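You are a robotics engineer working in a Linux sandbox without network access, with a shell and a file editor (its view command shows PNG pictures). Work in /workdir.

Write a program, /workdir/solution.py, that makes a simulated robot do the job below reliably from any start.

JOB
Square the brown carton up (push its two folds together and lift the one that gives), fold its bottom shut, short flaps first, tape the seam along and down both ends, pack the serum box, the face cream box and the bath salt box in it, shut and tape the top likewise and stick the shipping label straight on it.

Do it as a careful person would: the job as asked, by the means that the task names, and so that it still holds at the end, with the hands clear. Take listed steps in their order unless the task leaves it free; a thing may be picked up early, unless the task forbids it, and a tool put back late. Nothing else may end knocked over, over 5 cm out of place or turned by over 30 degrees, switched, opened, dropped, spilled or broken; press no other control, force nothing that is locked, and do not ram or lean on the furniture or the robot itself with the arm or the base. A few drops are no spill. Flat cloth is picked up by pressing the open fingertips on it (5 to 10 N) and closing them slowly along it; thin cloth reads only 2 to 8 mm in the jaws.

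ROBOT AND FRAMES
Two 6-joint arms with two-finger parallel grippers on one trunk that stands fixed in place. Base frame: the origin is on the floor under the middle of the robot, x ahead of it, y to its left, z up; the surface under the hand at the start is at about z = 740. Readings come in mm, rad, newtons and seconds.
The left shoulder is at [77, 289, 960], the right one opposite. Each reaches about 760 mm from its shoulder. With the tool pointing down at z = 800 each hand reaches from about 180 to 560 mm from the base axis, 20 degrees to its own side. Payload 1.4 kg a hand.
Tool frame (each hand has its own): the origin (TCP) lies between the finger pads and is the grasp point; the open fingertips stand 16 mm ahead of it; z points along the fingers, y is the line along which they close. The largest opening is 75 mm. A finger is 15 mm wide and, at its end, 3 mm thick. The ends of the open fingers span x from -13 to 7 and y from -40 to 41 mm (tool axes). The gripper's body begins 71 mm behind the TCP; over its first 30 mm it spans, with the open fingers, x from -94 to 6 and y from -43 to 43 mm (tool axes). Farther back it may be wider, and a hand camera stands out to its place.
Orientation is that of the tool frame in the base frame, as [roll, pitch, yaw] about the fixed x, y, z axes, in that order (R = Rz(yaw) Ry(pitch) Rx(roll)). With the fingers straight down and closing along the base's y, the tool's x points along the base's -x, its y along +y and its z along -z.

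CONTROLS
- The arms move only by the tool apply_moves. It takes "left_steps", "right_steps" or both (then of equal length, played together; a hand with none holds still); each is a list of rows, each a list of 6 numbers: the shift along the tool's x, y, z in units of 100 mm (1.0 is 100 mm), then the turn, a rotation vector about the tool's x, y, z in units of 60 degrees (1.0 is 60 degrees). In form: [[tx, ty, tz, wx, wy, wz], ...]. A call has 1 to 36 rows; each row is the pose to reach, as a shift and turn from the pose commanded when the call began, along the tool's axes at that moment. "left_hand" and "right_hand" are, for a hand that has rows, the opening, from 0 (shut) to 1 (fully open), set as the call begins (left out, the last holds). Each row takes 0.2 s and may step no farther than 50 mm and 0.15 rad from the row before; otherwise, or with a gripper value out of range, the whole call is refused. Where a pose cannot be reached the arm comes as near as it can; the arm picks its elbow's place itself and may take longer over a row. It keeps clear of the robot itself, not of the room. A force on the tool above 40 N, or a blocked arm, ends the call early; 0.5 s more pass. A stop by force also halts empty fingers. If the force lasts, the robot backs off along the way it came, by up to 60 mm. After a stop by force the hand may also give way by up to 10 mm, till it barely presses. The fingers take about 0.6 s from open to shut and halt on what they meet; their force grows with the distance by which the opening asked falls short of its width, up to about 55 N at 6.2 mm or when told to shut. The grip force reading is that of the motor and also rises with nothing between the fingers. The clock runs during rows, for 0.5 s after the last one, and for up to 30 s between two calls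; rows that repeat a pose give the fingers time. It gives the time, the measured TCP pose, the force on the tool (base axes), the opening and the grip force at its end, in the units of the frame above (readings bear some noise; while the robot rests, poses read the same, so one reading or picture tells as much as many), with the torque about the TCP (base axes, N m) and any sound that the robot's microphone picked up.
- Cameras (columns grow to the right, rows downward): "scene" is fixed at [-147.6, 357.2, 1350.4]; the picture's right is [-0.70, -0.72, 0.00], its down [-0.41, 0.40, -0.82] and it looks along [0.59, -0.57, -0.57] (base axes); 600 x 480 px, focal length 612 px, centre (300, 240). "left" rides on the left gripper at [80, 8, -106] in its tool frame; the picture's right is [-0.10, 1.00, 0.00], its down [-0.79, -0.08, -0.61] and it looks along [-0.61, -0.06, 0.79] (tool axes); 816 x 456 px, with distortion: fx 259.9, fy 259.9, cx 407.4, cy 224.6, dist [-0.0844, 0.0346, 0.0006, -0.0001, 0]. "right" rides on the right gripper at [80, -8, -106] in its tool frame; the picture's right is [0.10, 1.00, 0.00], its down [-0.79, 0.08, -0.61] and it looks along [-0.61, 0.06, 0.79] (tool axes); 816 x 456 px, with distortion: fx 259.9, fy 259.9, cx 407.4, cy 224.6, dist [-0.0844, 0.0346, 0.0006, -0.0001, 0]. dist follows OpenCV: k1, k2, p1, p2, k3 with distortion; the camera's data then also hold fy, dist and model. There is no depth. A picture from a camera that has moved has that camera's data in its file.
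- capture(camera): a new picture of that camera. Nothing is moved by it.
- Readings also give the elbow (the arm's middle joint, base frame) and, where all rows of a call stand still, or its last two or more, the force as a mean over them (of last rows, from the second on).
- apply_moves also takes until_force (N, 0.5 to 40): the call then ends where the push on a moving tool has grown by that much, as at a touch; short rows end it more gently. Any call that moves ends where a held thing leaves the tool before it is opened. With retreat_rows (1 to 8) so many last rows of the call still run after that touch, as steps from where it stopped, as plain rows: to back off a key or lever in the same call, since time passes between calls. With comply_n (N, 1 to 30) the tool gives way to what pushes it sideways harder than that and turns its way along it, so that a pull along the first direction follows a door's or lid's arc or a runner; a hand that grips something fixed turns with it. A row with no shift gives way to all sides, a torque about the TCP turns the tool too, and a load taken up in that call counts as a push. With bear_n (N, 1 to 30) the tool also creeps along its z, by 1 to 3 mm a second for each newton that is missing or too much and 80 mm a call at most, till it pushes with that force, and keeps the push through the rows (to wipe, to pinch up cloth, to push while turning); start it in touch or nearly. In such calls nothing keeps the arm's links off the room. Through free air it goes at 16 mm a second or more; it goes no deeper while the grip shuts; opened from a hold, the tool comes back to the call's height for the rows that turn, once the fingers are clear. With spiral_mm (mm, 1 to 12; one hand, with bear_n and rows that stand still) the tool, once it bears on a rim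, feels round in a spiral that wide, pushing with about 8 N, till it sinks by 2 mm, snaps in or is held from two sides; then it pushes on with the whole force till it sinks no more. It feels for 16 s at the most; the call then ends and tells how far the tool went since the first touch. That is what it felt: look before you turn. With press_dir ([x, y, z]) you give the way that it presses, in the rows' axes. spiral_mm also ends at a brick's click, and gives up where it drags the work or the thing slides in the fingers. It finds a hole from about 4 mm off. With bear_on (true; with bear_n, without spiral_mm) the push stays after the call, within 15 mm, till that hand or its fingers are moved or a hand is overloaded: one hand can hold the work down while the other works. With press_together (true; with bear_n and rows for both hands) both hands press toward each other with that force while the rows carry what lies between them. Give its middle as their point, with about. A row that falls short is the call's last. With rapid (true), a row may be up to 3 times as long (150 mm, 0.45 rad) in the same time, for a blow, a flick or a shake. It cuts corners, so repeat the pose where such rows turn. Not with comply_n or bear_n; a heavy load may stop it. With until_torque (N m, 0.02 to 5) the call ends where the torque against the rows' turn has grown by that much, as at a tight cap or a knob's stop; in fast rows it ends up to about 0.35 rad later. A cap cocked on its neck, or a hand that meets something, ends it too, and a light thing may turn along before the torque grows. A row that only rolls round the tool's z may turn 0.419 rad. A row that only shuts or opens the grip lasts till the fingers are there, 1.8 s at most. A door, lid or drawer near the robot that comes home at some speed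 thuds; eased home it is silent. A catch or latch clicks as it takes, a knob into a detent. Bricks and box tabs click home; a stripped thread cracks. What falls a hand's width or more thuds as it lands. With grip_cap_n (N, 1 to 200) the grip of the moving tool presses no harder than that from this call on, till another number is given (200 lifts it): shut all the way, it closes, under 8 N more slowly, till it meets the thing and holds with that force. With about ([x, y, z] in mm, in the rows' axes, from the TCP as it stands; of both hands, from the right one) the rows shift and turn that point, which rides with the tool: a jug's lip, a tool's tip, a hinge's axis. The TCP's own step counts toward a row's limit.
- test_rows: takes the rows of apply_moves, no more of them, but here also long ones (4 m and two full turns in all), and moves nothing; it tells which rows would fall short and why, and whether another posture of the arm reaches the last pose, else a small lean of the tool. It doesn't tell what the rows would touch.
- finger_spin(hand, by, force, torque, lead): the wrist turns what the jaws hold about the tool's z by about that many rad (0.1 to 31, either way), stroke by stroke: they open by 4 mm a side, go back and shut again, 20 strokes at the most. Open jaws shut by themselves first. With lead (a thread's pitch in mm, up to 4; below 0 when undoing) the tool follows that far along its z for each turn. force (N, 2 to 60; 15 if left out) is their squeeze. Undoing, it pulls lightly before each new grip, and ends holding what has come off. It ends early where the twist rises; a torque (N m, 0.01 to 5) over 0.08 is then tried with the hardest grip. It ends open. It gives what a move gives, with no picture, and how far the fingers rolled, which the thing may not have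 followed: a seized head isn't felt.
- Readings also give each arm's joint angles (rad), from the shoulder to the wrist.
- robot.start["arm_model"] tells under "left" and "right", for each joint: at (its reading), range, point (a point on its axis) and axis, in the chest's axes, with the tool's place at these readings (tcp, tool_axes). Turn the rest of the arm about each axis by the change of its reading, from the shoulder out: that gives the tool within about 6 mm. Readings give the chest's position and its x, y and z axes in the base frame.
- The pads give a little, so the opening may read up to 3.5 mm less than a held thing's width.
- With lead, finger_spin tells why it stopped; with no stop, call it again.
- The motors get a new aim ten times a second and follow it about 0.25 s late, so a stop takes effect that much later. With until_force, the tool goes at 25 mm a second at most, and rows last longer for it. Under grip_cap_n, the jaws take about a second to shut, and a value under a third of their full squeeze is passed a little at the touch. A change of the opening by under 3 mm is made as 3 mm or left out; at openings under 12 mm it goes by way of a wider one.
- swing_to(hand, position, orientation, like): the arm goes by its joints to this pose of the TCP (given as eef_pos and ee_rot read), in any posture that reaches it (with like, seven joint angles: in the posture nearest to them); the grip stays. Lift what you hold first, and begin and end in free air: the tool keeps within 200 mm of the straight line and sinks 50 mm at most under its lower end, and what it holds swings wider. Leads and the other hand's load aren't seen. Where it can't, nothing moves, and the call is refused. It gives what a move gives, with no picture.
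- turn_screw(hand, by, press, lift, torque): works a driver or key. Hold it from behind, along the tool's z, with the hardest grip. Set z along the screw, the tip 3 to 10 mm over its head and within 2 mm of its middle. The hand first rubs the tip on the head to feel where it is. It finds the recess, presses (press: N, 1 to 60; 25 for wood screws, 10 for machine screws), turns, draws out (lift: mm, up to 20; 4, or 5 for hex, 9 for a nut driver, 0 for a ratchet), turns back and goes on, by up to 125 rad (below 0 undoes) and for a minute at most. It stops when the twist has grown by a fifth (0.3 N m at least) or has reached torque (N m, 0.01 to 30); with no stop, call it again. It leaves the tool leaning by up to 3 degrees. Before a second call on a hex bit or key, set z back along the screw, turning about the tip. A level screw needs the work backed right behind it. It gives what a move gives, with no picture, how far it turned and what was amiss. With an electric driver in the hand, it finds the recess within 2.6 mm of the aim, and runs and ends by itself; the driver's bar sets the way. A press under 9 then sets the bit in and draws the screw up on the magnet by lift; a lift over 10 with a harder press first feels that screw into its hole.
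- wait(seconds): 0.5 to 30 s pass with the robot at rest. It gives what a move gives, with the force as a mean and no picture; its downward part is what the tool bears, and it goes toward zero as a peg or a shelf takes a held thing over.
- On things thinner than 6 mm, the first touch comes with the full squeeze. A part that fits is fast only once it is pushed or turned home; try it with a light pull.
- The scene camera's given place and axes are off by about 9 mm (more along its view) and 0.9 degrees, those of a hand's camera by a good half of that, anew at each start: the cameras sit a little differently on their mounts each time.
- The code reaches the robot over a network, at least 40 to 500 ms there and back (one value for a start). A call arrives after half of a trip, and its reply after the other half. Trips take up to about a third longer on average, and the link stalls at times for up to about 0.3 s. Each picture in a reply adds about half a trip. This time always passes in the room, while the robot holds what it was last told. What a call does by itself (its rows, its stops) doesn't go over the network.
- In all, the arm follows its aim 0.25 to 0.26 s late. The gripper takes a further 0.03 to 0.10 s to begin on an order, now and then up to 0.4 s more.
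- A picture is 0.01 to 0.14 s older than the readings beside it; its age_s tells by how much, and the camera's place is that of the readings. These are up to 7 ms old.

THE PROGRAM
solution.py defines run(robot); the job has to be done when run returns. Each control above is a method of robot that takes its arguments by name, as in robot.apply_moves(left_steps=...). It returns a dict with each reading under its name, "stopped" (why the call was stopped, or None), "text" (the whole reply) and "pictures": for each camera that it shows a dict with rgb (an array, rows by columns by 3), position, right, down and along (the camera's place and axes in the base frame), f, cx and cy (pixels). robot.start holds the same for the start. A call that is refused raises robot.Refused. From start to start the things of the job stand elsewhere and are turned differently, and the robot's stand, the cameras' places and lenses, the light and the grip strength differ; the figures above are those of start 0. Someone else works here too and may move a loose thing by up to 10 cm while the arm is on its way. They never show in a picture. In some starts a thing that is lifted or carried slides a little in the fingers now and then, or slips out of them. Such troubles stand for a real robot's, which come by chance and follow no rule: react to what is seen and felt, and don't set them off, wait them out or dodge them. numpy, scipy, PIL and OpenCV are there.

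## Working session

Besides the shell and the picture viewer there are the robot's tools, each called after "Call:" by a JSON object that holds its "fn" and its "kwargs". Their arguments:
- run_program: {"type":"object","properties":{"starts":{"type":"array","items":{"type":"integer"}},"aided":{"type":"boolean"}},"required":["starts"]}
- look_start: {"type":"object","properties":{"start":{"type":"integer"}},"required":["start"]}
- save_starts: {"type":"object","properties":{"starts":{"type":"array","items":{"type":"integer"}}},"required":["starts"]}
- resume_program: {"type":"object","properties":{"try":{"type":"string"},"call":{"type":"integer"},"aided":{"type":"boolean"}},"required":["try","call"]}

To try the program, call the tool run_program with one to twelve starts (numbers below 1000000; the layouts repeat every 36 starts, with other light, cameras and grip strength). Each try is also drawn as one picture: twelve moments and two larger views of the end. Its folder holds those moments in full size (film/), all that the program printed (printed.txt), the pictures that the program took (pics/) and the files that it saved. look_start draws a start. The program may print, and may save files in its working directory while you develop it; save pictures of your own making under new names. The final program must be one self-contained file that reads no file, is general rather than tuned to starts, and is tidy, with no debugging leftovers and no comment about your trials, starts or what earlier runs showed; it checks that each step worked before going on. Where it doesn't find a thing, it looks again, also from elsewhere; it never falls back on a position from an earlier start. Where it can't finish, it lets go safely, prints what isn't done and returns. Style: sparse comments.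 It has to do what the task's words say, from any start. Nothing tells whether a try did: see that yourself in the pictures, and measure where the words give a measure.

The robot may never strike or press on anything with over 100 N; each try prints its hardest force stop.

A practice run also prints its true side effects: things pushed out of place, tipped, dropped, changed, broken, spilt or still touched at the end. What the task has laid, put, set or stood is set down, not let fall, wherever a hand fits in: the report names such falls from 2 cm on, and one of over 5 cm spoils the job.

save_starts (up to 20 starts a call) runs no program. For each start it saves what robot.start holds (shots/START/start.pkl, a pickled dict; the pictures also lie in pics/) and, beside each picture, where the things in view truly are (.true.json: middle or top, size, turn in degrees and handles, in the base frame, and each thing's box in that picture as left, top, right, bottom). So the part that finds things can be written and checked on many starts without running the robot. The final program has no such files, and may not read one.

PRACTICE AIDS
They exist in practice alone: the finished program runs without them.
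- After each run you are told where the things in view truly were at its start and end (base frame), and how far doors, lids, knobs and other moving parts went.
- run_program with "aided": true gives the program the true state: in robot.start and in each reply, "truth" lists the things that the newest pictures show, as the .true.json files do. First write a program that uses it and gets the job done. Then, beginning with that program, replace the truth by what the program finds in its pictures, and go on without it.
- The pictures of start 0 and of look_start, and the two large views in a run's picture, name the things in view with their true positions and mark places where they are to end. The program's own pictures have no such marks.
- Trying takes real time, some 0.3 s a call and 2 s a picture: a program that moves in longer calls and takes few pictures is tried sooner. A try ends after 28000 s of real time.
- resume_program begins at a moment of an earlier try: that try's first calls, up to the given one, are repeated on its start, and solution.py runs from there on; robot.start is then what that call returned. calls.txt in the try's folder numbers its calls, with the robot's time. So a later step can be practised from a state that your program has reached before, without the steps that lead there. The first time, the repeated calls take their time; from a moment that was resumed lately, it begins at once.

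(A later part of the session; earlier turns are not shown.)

View /workdir/w/a.png

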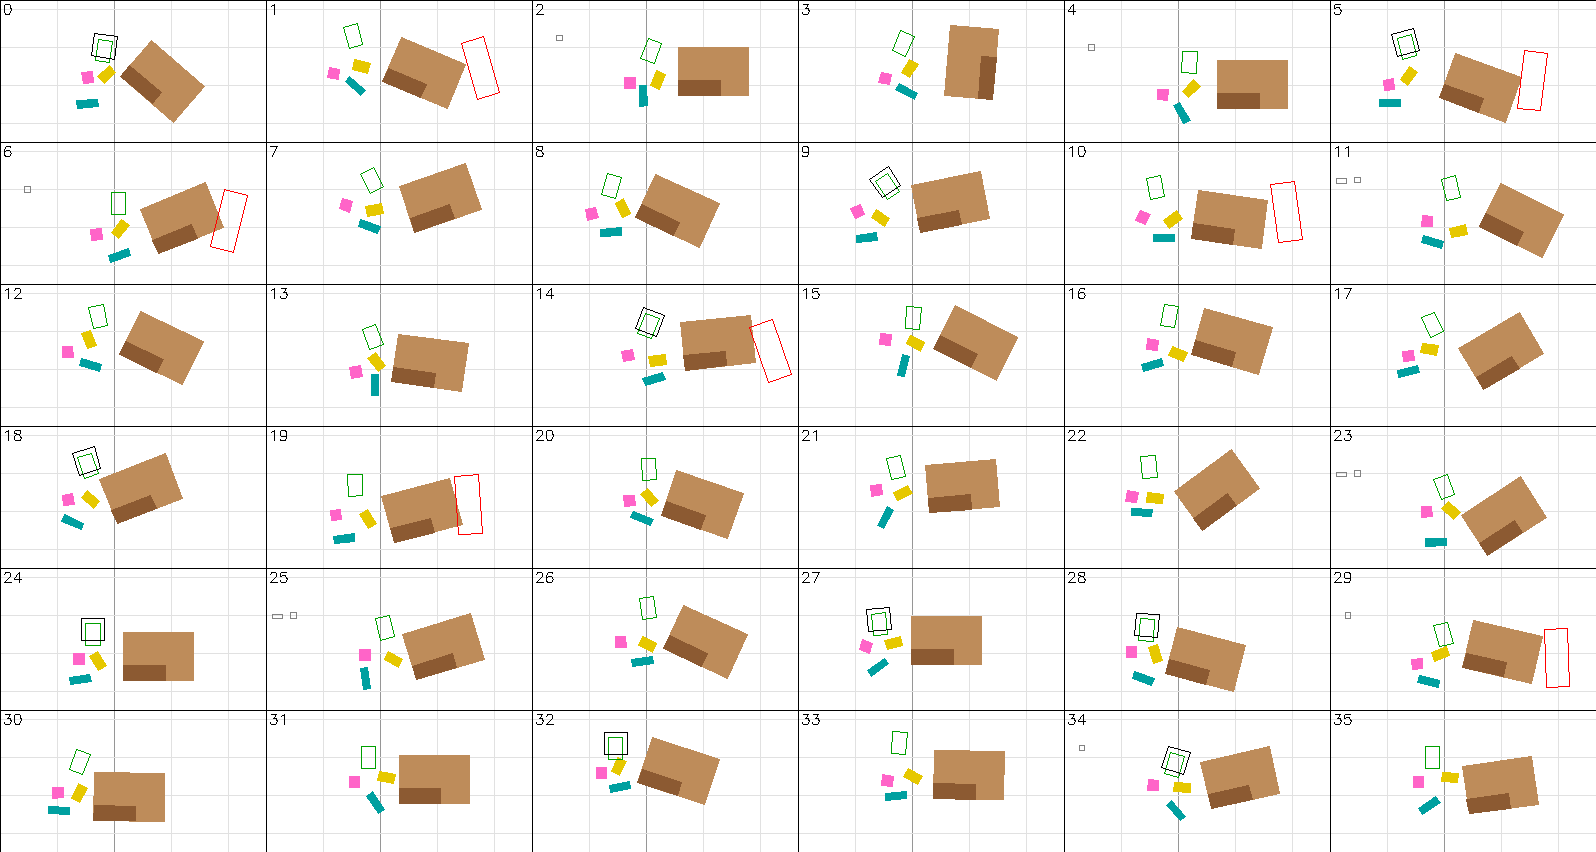

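```bash
cd /workdir; ls; ls lib w src; wc -l lib/*.py
```

```text
lib
pics
runs
shots
solution.py
src
start0
w
lib:
__pycache__
a_geom.py
b_motion.py
c_flaps.py
d_tape.py
dev.py
e_look.py
f_turn.py
g_pack.py

src:
__pycache__
base.py
cam0.py
motion0.py
plan0.py
skills0.py
skills1.py

w:
__pycache__
a.png
b.png
ba.pkl
ba.py
c.png
cal19.py
crop.py
dry.py
edgefit0.py
edges0.py
exp_cal.py
fg.py
fit.pkl
fit_left.pkl
fit_right.pkl
fiterr.py
fiterr2.py
fiterr3.py
flip1.py
flip2.py
gunreach.py
gunreach2.py
handv.py
kin0.py
last.sh
lay.py
mask_left.png
mask_right.png
mont.py
mount.py
place1.py
place2.py
place3.py
place4.py
sfm.pkl
sfm.py
sq.py
stiff.py
stiff2.py
stiff3.py
t_kin.py
tab.py
tab2.py
truecams.pkl
zoom.py
  193 lib/a_geom.py
  221 lib/b_motion.py
  224 lib/c_flaps.py
  110 lib/d_tape.py
   81 lib/dev.py
   17 lib/e_look.py
  112 lib/f_turn.py
  125 lib/g_pack.py
 1083 total
```

```bash
cd /workdir; cat lib/a_geom.py lib/b_motion.py
```

```text
import itertools

import cv2
import numpy as np
from scipy.optimize import least_squares
from scipy.spatial.transform import Rotation

HANDS = ("left", "right")
OTHER = {"left": "right", "right": "left"}
SIDE = {"left": 1.0, "right": -1.0}
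X, Y, Z = np.eye(3)
TABLE = 740.0


# ---------------------------------------------------------------- geometry

def unit(v):
    v = np.asarray(v, float)
    return v / np.linalg.norm(v, axis=-1, keepdims=True)


def dot(a, b):
    return (a * b).sum(-1)


def rot(axis, deg):
    v = unit(axis) * np.radians(np.asarray(deg, float))[..., None]
    return Rotation.from_rotvec(v.reshape(-1, 3)).as_matrix().reshape(v.shape[:-1] + (3, 3))


def rotvec(R):
    return Rotation.from_matrix(R.reshape(-1, 3, 3)).as_rotvec().reshape(R.shape[:-1])


def pose(p=(0, 0, 0), R=np.eye(3)):
    p, R = np.asarray(p, float), np.asarray(R, float)
    T = np.zeros(np.broadcast_shapes(p.shape[:-1], R.shape[:-2]) + (4, 4))
    T[..., :3, :3], T[..., :3, 3], T[..., 3, 3] = R, p, 1.0
    return T


def inv(T):
    return np.linalg.inv(T)


def put(T, pts):
    return np.asarray(pts, float) @ T[:3, :3].T + T[:3, 3]


def spun(R, v):
    return (R[..., :3, :3] @ np.asarray(v, float)[..., None])[..., 0]


def frame(z, x):
    """Axes with the given z, and x as near to the given one as can be."""
    z = unit(z)
    x = unit(x - z * dot(np.asarray(x, float), z)[..., None])
    z = np.broadcast_to(z, x.shape)
    return np.stack([x, np.cross(z, x), z], -1)


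def heading(deg):
    a = np.radians(deg)
    return np.stack([np.cos(a), np.sin(a), 0.0 * a], -1)


def bearing(v):
    return float(np.degrees(np.arctan2(v[1], v[0])))


def wrap(deg, period=360.0):
    return (deg + period / 2) % period - period / 2


def shifted(T, d):
    return pose(T[..., :3, 3] + d, T[..., :3, :3])


def blend(A, B, s):
    R = A[:3, :3] @ Rotation.from_rotvec(s * rotvec(A[:3, :3].T @ B[:3, :3])).as_matrix()
    return pose(A[:3, 3] + s * (B[:3, 3] - A[:3, 3]), R)


def apart(A, B):
    """Distance and angle between poses."""
    cos = ((A[..., :3, :3] * B[..., :3, :3]).sum((-1, -2)) - 1) / 2
    return np.linalg.norm(B[..., :3, 3] - A[..., :3, 3], axis=-1), np.arccos(np.clip(cos, -1, 1))


def orientations(axis, upto, step=12, rolls=20):
    """Tool orientations whose fingers lie within upto degrees of axis."""
    F = frame(axis, np.array([-1.0, 0.013, -0.7]))
    zs = [F[:, 2]]
    for t in np.radians(np.arange(step, upto + 1, step)):
        a = np.linspace(0, 2 * np.pi, max(4, int(2 * np.pi * np.sin(t) / np.radians(step))), endpoint=False)
        zs += list(np.c_[np.sin(t) * np.cos(a), np.sin(t) * np.sin(a), np.full(len(a), np.cos(t))] @ F.T)
    return (frame(np.array(zs), F[:, 0] + 0.01)[:, None] @ rot(Z, np.arange(0, 360, rolls))).reshape(-1, 3, 3)


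# ---------------------------------------------------------------- the arm

Q_LO = np.array([-2.583, -1.536, 0.035, -1.536, 0.035, -2.059])
Q_HI = np.array([3.019, 2.059, 3.054, 1.536, 3.107, 2.059])
UPPER, FORE, FORE_BEND = 264.0, float(np.hypot(245.0, 60.0)), float(np.arctan2(60.0, 245.0))
WRIST, HAND_LEN, HAND_OFF = 74.0, 166.3, 44.0
TIP = np.array([1.0, 0.0, 16.0])
TIP_CORNERS = np.array([[x, y, 16.0] for x in (7, -5) for y in (2, -2)])


def root(hand):
    return np.array([60.0, 300.0 * SIDE[hand], 960.0])


def links(hand, q):
    """Points on the six joint axes, the axes, and the tool's pose."""
    s = SIDE[hand]
    q1, q2, q3, q4, q5, q6 = (np.asarray(q)[..., i, None] for i in range(6))
    e = np.cos(q1) * X - s * np.sin(q1) * Y
    n = np.cos(q1) * Y + s * np.sin(q1) * X
    along = lambda a: np.sin(a) * e + np.cos(a) * Z
    shoulder = root(hand) + 20.0 * e
    elbow = shoulder + UPPER * along(q2)
    wrist = elbow + FORE * along(q2 + q3 - FORE_BEND)
    d = along(q2 + q3 + q4)
    centre = wrist + WRIST * d
    b = s * (q5 - np.pi / 2)
    z, y0 = np.cos(b) * d + np.sin(b) * n, np.cos(b) * n - np.sin(b) * d
    k = np.cross(n, d)
    x = np.cos(q6) * k - s * np.sin(q6) * y0
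    T = pose(centre + HAND_LEN * z + HAND_OFF * x, np.stack([x, np.cross(z, x), z], -1))
    points = np.stack([root(hand) + 0 * e, shoulder, elbow, wrist, centre, centre], -2)
    return points, np.stack([-s * Z + 0 * e, n, n, n, -s * k, -s * z], -2), T


def fk(hand, q):
    return links(hand, q)[2]


def ik(hand, T):
    """Joint angles for a tool pose, and the reach to spare in units of 100 mm."""
    s = SIDE[hand]
    x, z = T[..., :3, 0], T[..., :3, 2]
    v = T[..., :3, 3] - HAND_LEN * z - HAND_OFF * x - root(hand)
    yaw = np.arctan2(v[..., 1], v[..., 0])
    e, n = heading(np.degrees(yaw)), heading(np.degrees(yaw) + 90)
    b = np.arcsin(np.clip(dot(z, n), -1, 1))
    a4 = np.arctan2(dot(z, e), z[..., 2]) % (2 * np.pi)
    d = np.sin(a4)[..., None] * e + np.cos(a4)[..., None] * Z
    r, h = dot(v, e) - 20.0 - WRIST * np.sin(a4), v[..., 2] - WRIST * np.cos(a4)
    reach = np.hypot(r, h)
    bend = np.arccos(np.clip((reach ** 2 - UPPER ** 2 - FORE ** 2) / (2 * UPPER * FORE), -1, 1))
    q2 = np.arctan2(r, h) - np.arctan2(FORE * np.sin(bend), UPPER + FORE * np.cos(bend))
    q3 = bend + FORE_BEND
    y0 = np.cos(b)[..., None] * n - np.sin(b)[..., None] * d
    roll = np.arctan2(dot(x, y0), dot(x, np.cross(y0, z)))
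    return np.stack([-s * yaw, q2, q3, a4 - q2 - q3, np.pi / 2 + s * b, -s * roll], -1), (UPPER + FORE - 4.0 - reach) / 100.0


def hand_balls(opening):
    """Spheres (x, y, z, radius) round the hand in its tool frame; the first four are the fingertips."""
    finger = [(7, 2, 16), (-5, 2, 16), (7, 6, -10), (-22, 6, -10), (8, 15, -32), (-42, 15, -28), (-66, 20, -39),
              (-92, 24, -45), (8, 25, -60), (-42, 25, -60), (-92, 24, -65)]
    balls = [(x, s * (opening / 2 + y), z, 0) for x, y, z in finger for s in (-1, 1)]
    balls += [(x, y, -85, 15) for x in (-8, -44, -80) for y in (-32, 0, 32)]
    balls += [(-44, 0, -120, 36), (-44, 0, -166, 46), (85, 0, -122, 24), (50, 0, -125, 9), (20, 0, -125, 9)]
    return np.array(balls, float)


def box(p, R, half):
    return pose(p, R), np.asarray(half, float)


def box_gap(balls, T, half):
    d = np.abs((balls[..., :3] - T[:3, 3].astype(np.float32)) @ T[:3, :3].astype(np.float32)) - half.astype(np.float32)
    out = np.maximum(d, 0)
    return np.sqrt(np.einsum("...i,...i", out, out)) + np.minimum(np.maximum(np.maximum(d[..., 0], d[..., 1]), d[..., 2]), 0) - balls[..., 3]


def clearance(balls, boxes):
    gap = np.full(balls.shape[:-2], 200.0)
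    for T, half in boxes:
        gap = np.minimum(gap, box_gap(balls, T, half).min(-1))
    return gap


def ball_gap(A, B):
    a, b = A[..., :3] - np.float32([400, 0, 900]), B[..., :3] - np.float32([400, 0, 900])
    d2 = dot(a, a)[..., :, None] + dot(b, b)[..., None, :] - 2 * a @ np.swapaxes(b, -1, -2)
    return (np.sqrt(np.maximum(d2, 0)) - A[..., :, None, 3] - B[..., None, :, 3]).min((-1, -2))


TRUNK = [box([0, 0, 700], np.eye(3), [135, 360, 200])] + [box([60, y, 950], np.eye(3), [60, 60, 60]) for y in (-300, 300)]
TOP = [box([600, 0, TABLE - 50], np.eye(3), [450, 1200, 50])]
from a_geom import *


# ---------------------------------------------------------------- moving

STIFFNESS = np.array([80.0, 80, 80, 10, 10, 10])
STICTION = np.array([.005, .012, .011, .010, .008, .007])
NO_FORCE = np.zeros(3)


class Failed(Exception):
    pass


class Stopped(Failed):
    pass


class Arm:
    """One arm: its calibration, what it was told, and what it holds."""

    def __init__(self, hand):
        self.hand = hand
        self.base, self.offset, self.mount = np.eye(4), np.zeros(6), np.eye(4)
        self.q = self.read = self.command = self.aim = None
        self.opening = self.width = 75.0
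        self.push, self.play = NO_FORCE, np.zeros(6)
        self.release()

    lever = NO_FORCE

    def hold(self, balls, weight=0.0, centre=NO_FORCE, lever=NO_FORCE):
        self.held, self.weight, self.centre, self.lever = balls, weight, centre, lever

    def release(self):
        self.hold(np.zeros((0, 4)))

    def tool(self, q):
        return self.base @ fk(self.hand, q + self.offset)

    @property
    def at(self):
        return self.tool(self.q)

    @property
    def goal(self):
        return self.tool(self.aim)

    def solve(self, T):
        """Joint readings for a true tool pose, and their least distance to a limit."""
        q, spare = ik(self.hand, inv(self.base) @ T)
        q = q - self.offset
        return q, np.minimum(np.minimum(q - Q_LO, Q_HI - q).min(-1), 3 * spare)

    def balls(self, q, opening=None, held=True):
        """Spheres round the hand, what it holds and, last of all, five along the forearm."""
        points, _, T = links(self.hand, q + self.offset)
        B = hand_balls(self.width if opening is None else opening)
        B = np.r_[B, self.held] if held else B
        k = np.linspace(0, 1, 5)[:, None]
        P = np.concatenate([B[:, :3] @ np.swapaxes(T[..., :3, :3], -1, -2) + T[..., None, :3, 3],
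                            points[..., 3:4, :] * (1 - k) + points[..., 2:3, :] * k], -2)
        radii = np.broadcast_to(np.r_[B[:, 3], 46, 38, 38, 45, 55][:, None], P.shape[:-1] + (1,))
        return np.concatenate([put(self.base, P), radii], -1).astype(np.float32)

    def lag(self, q, force):
        """How far the soft joints give under a force of the tool and the weight that it carries."""
        points, axes, T = links(self.hand, q)
        torque = np.cross(axes, (put(T, self.lever) - points) / 1000) @ force
        return (torque + self.weight * np.cross(axes, (put(T, self.centre) - points) / 1000)[:, 2]) / STIFFNESS

    def order(self, q, force):
        self.play = np.clip(self.play + 1.5 * (q - self.aim), -STICTION, STICTION)
        self.aim, self.push = q, force
        return fk(self.hand, np.clip(q + self.play + self.lag(q, force), Q_LO + .01, Q_HI - .01))

    def exerted(self):
        """The force of the tool, by how far the joints trail their command."""
        idle = self.lag(self.q, NO_FORCE)
        J = np.array([self.lag(self.q, e) - idle for e in np.eye(3)]).T
        return np.linalg.lstsq(J, ik(self.hand, self.command)[0] - self.q - self.play - idle, rcond=None)[0]


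class Mover:
    heard = ""

    def __init__(self, robot):
        self.robot = robot
        self.arms = {h: Arm(h) for h in HANDS}
        self.left, self.right = self.arms["left"], self.arms["right"]
        self.rng = np.random.default_rng(0)
        self.note(robot.start)
        for arm in self.arms.values():
            arm.command, arm.aim = arm.read, arm.q

    def note(self, reply):
        for h, arm in self.arms.items():
            if h + "_eef_pos" in reply:
                arm.read = pose(reply[h + "_eef_pos"], Rotation.from_euler("xyz", reply[h + "_ee_rot"]).as_matrix())
                arm.q, arm.opening = np.delete(reply[h + "_joint angles"], 2), reply[h + "_opening"]
        return reply

    def call(self, name, **args):
        return self.note(getattr(self.robot, name)(**args))

    def play(self, paths, grips=None, hold=0, fast=False, **options):
        """Runs lists of (joint readings, force) as rows."""
        grips = grips or {}
        paths = {h: paths.get(h) or [(self.arms[h].aim, self.arms[h].push)] for h in {*paths, *grips}}
        count = max(map(len, paths.values())) + hold
        raw = {h: [self.arms[h].command] + [self.arms[h].order(*p[min(i, len(p) - 1)]) for i in range(count)]
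               for h, p in paths.items()}
        limit = np.array([49.0, 0.148]) * (3 if fast else 1)
        rows = {h: [] for h in raw}
        for i in range(count):
            parts = int(max(np.max(apart(p[i], p[i + 1]) / limit) for p in raw.values())) + 1
            for h, p in raw.items():
                rows[h] += [blend(p[i], p[i + 1], (j + 1) / parts) for j in range(parts)]
        if fast:
            options["rapid"] = True
        for first in range(0, len(next(iter(rows.values()))), 36):
            args = dict(options)
            for h, p in rows.items():
                arm, part = self.arms[h], p[first:first + 36]
                D = inv(arm.command) @ np.array(part)
                args[h + "_steps"] = np.c_[D[:, :3, 3] / 100, rotvec(D[:, :3, :3]) / (np.pi / 3)].tolist()
                arm.command = part[-1]
                if h in grips and not first:
                    args[h + "_hand"], arm.width = grips[h] / 75.0, grips[h]
            reply = self.call("apply_moves", **args)
            if reply["stopped"] or "out of reach" in reply["text"]:
                for h in rows:
                    self.settle(self.arms[h])
                raise Stopped(reply["stopped"] or "a pose is out of reach")
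            self.heard += "".join(line for line in reply["text"].splitlines() if line.startswith("heard"))

    def settle(self, arm):
        """After a call that was cut short, sets the arm's command to where it stands."""
        arm.command, arm.aim, arm.push, arm.play = arm.read, arm.q, NO_FORCE, np.zeros(6)
        try:
            self.call("swing_to", hand=arm.hand, position=arm.read[:3, 3].tolist(), like=np.insert(arm.q, 2, 0.0).tolist(),
                      orientation=Rotation.from_matrix(arm.read[:3, :3]).as_euler("xyz").tolist())
        except self.robot.Refused:
            pass

    def go(self, mm=35.0, rad=0.12, rows=1, grips=None, hold=0, options=None, **goals):
        """Straight moves, in step for both hands, through lists of poses or of (pose, force)."""
        legs = {}
        for h, G in goals.items():
            G = [g if isinstance(g, tuple) else (g, NO_FORCE) for g in (G if isinstance(G, list) else [G])]
            legs[h] = [(self.arms[h].goal, self.arms[h].push)] + G
        paths = {h: [] for h in legs}
        for i in range(max(map(len, legs.values()), default=1) - 1):
            moving = {h: L[i:i + 2] for h, L in legs.items() if i + 1 < len(L)}
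            n = max([rows] + [int(np.ceil(np.max(apart(a[0], b[0]) / np.array([mm, rad])))) for a, b in moving.values()])
            for h, ((A, f), (B, g)) in moving.items():
                for s in np.arange(1, n + 1) / n:
                    paths[h].append((self.arms[h].solve(blend(A, B, s))[0], f + (g - f) * s))
        self.play(paths, grips, hold, **(options or {}))

    def curve(self, arm, goal, boxes, other, opening, margin=25.0):
        """A joint-space curve to goal that keeps off the boxes and the other arm, and how badly it fails to."""
        s = np.linspace(0, 1, 25)[:, None]
        line, bows = arm.aim + s * (goal - arm.aim), np.c_[3 * s * (1 - s) ** 2, 3 * s * s * (1 - s)]

        def gaps(Q):
            B = arm.balls(Q, opening)
            gap = np.minimum(clearance(B, boxes), clearance(B[..., :-3, :], TRUNK))
            return B, gap if other is None else np.minimum(gap, ball_gap(B, other) - 12)

        ends, end_gaps = gaps(line[[0, -1]])

        def cost(bend):
            Q = np.clip(line + bows @ bend, np.minimum(Q_LO + .05, line), np.maximum(Q_HI - .05, line))
            Q[..., 2] = np.maximum(Q[..., 2], np.minimum(0.55, line[:, 2]))
            B, gap = gaps(Q)
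            away = [np.linalg.norm(B[..., ::6, :3] - e[::6, :3], axis=-1).min(-1) for e in ends]
            need = np.minimum(margin, np.minimum(end_gaps[0] + 0.15 * away[0], end_gaps[1] + 0.15 * away[1]) - 2)
            T = fk(arm.hand, Q)
            mm, rad = apart(T[..., 1:, :, :], T[..., :-1, :, :])
            short = np.maximum(need - gap, 0)
            return np.maximum(mm / 45, rad / 0.14).sum(-1) + short.sum(-1) + 2 * short.max(-1), short.max(-1), Q

        best = [c[0] for c in cost(np.zeros((1, 2, 6)))]
        for attempt in range(4):
            if best[1] < 4 + 2 * attempt:
                break
            mean, spread = np.zeros((2, 6)), np.full((2, 6), 0.3 + 0.15 * attempt)
            for _ in range(7):
                bend = mean + spread * self.rng.standard_normal((40, 2, 6))
                bend[0] = mean
                total, short, Q = cost(bend)
                elite = np.argsort(total)[:6]
                mean, spread = bend[elite].mean(0), 0.5 * spread + 0.4 * bend[elite].std(0)
                if total[elite[0]] < best[0]:
                    best = [total[elite[0]], short[elite[0]], Q[elite[0]]]
        return best[2], best[1]

    def travel(self, boxes, grips=None, speed=1.0, **goals):
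        """Free moves round the obstacles, of both hands at once where they can pass each other."""
        grips = grips or {}
        wide = {h: max(arm.width, grips.get(h, 0)) for h, arm in self.arms.items()}
        goal = {h: self.arms[h].solve(T)[0] for h, T in goals.items()}
        shape = lambda h, q: self.arms[h].balls(q, wide[h])
        if len(goal) == 2:
            plan = {h: self.curve(self.arms[h], goal[h], boxes, None, wide[h]) for h in HANDS}
            gap = ball_gap(*(shape(h, plan[h][0]) for h in HANDS))
            if gap.min() < min(35, gap[0] - 2, gap[-1] - 2):
                first = max(HANDS, key=lambda h: ball_gap(shape(h, plan[h][0]), shape(OTHER[h], self.arms[OTHER[h]].aim)).min())
                for h in (first, OTHER[first]):
                    self.travel(boxes, {k: v for k, v in grips.items() if k == h}, speed, **{h: goals[h]})
                return
        else:
            plan = {h: self.curve(self.arms[h], goal[h], boxes, shape(OTHER[h], self.arms[OTHER[h]].aim), wide[h]) for h in goal}
        if max(short for _, short in plan.values()) > 18:
            raise Failed("no free way for the arm")
        steps = [apart(T[1:], T[:-1]) for T in (fk(h, Q) for h, (Q, _) in plan.items())]
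        time = np.r_[0, np.cumsum(np.max([np.maximum(mm / 45, rad / 0.135) for mm, rad in steps], 0) / speed + 1e-6)]
        when = np.linspace(0, time[-1], int(time[-1]) + 2)[1:]
        paths = {h: [(q, NO_FORCE) for q in np.array([np.interp(when, time, c) for c in Q.T]).T] for h, (Q, _) in plan.items()}
        self.play(paths, grips, fast=speed > 1)
```

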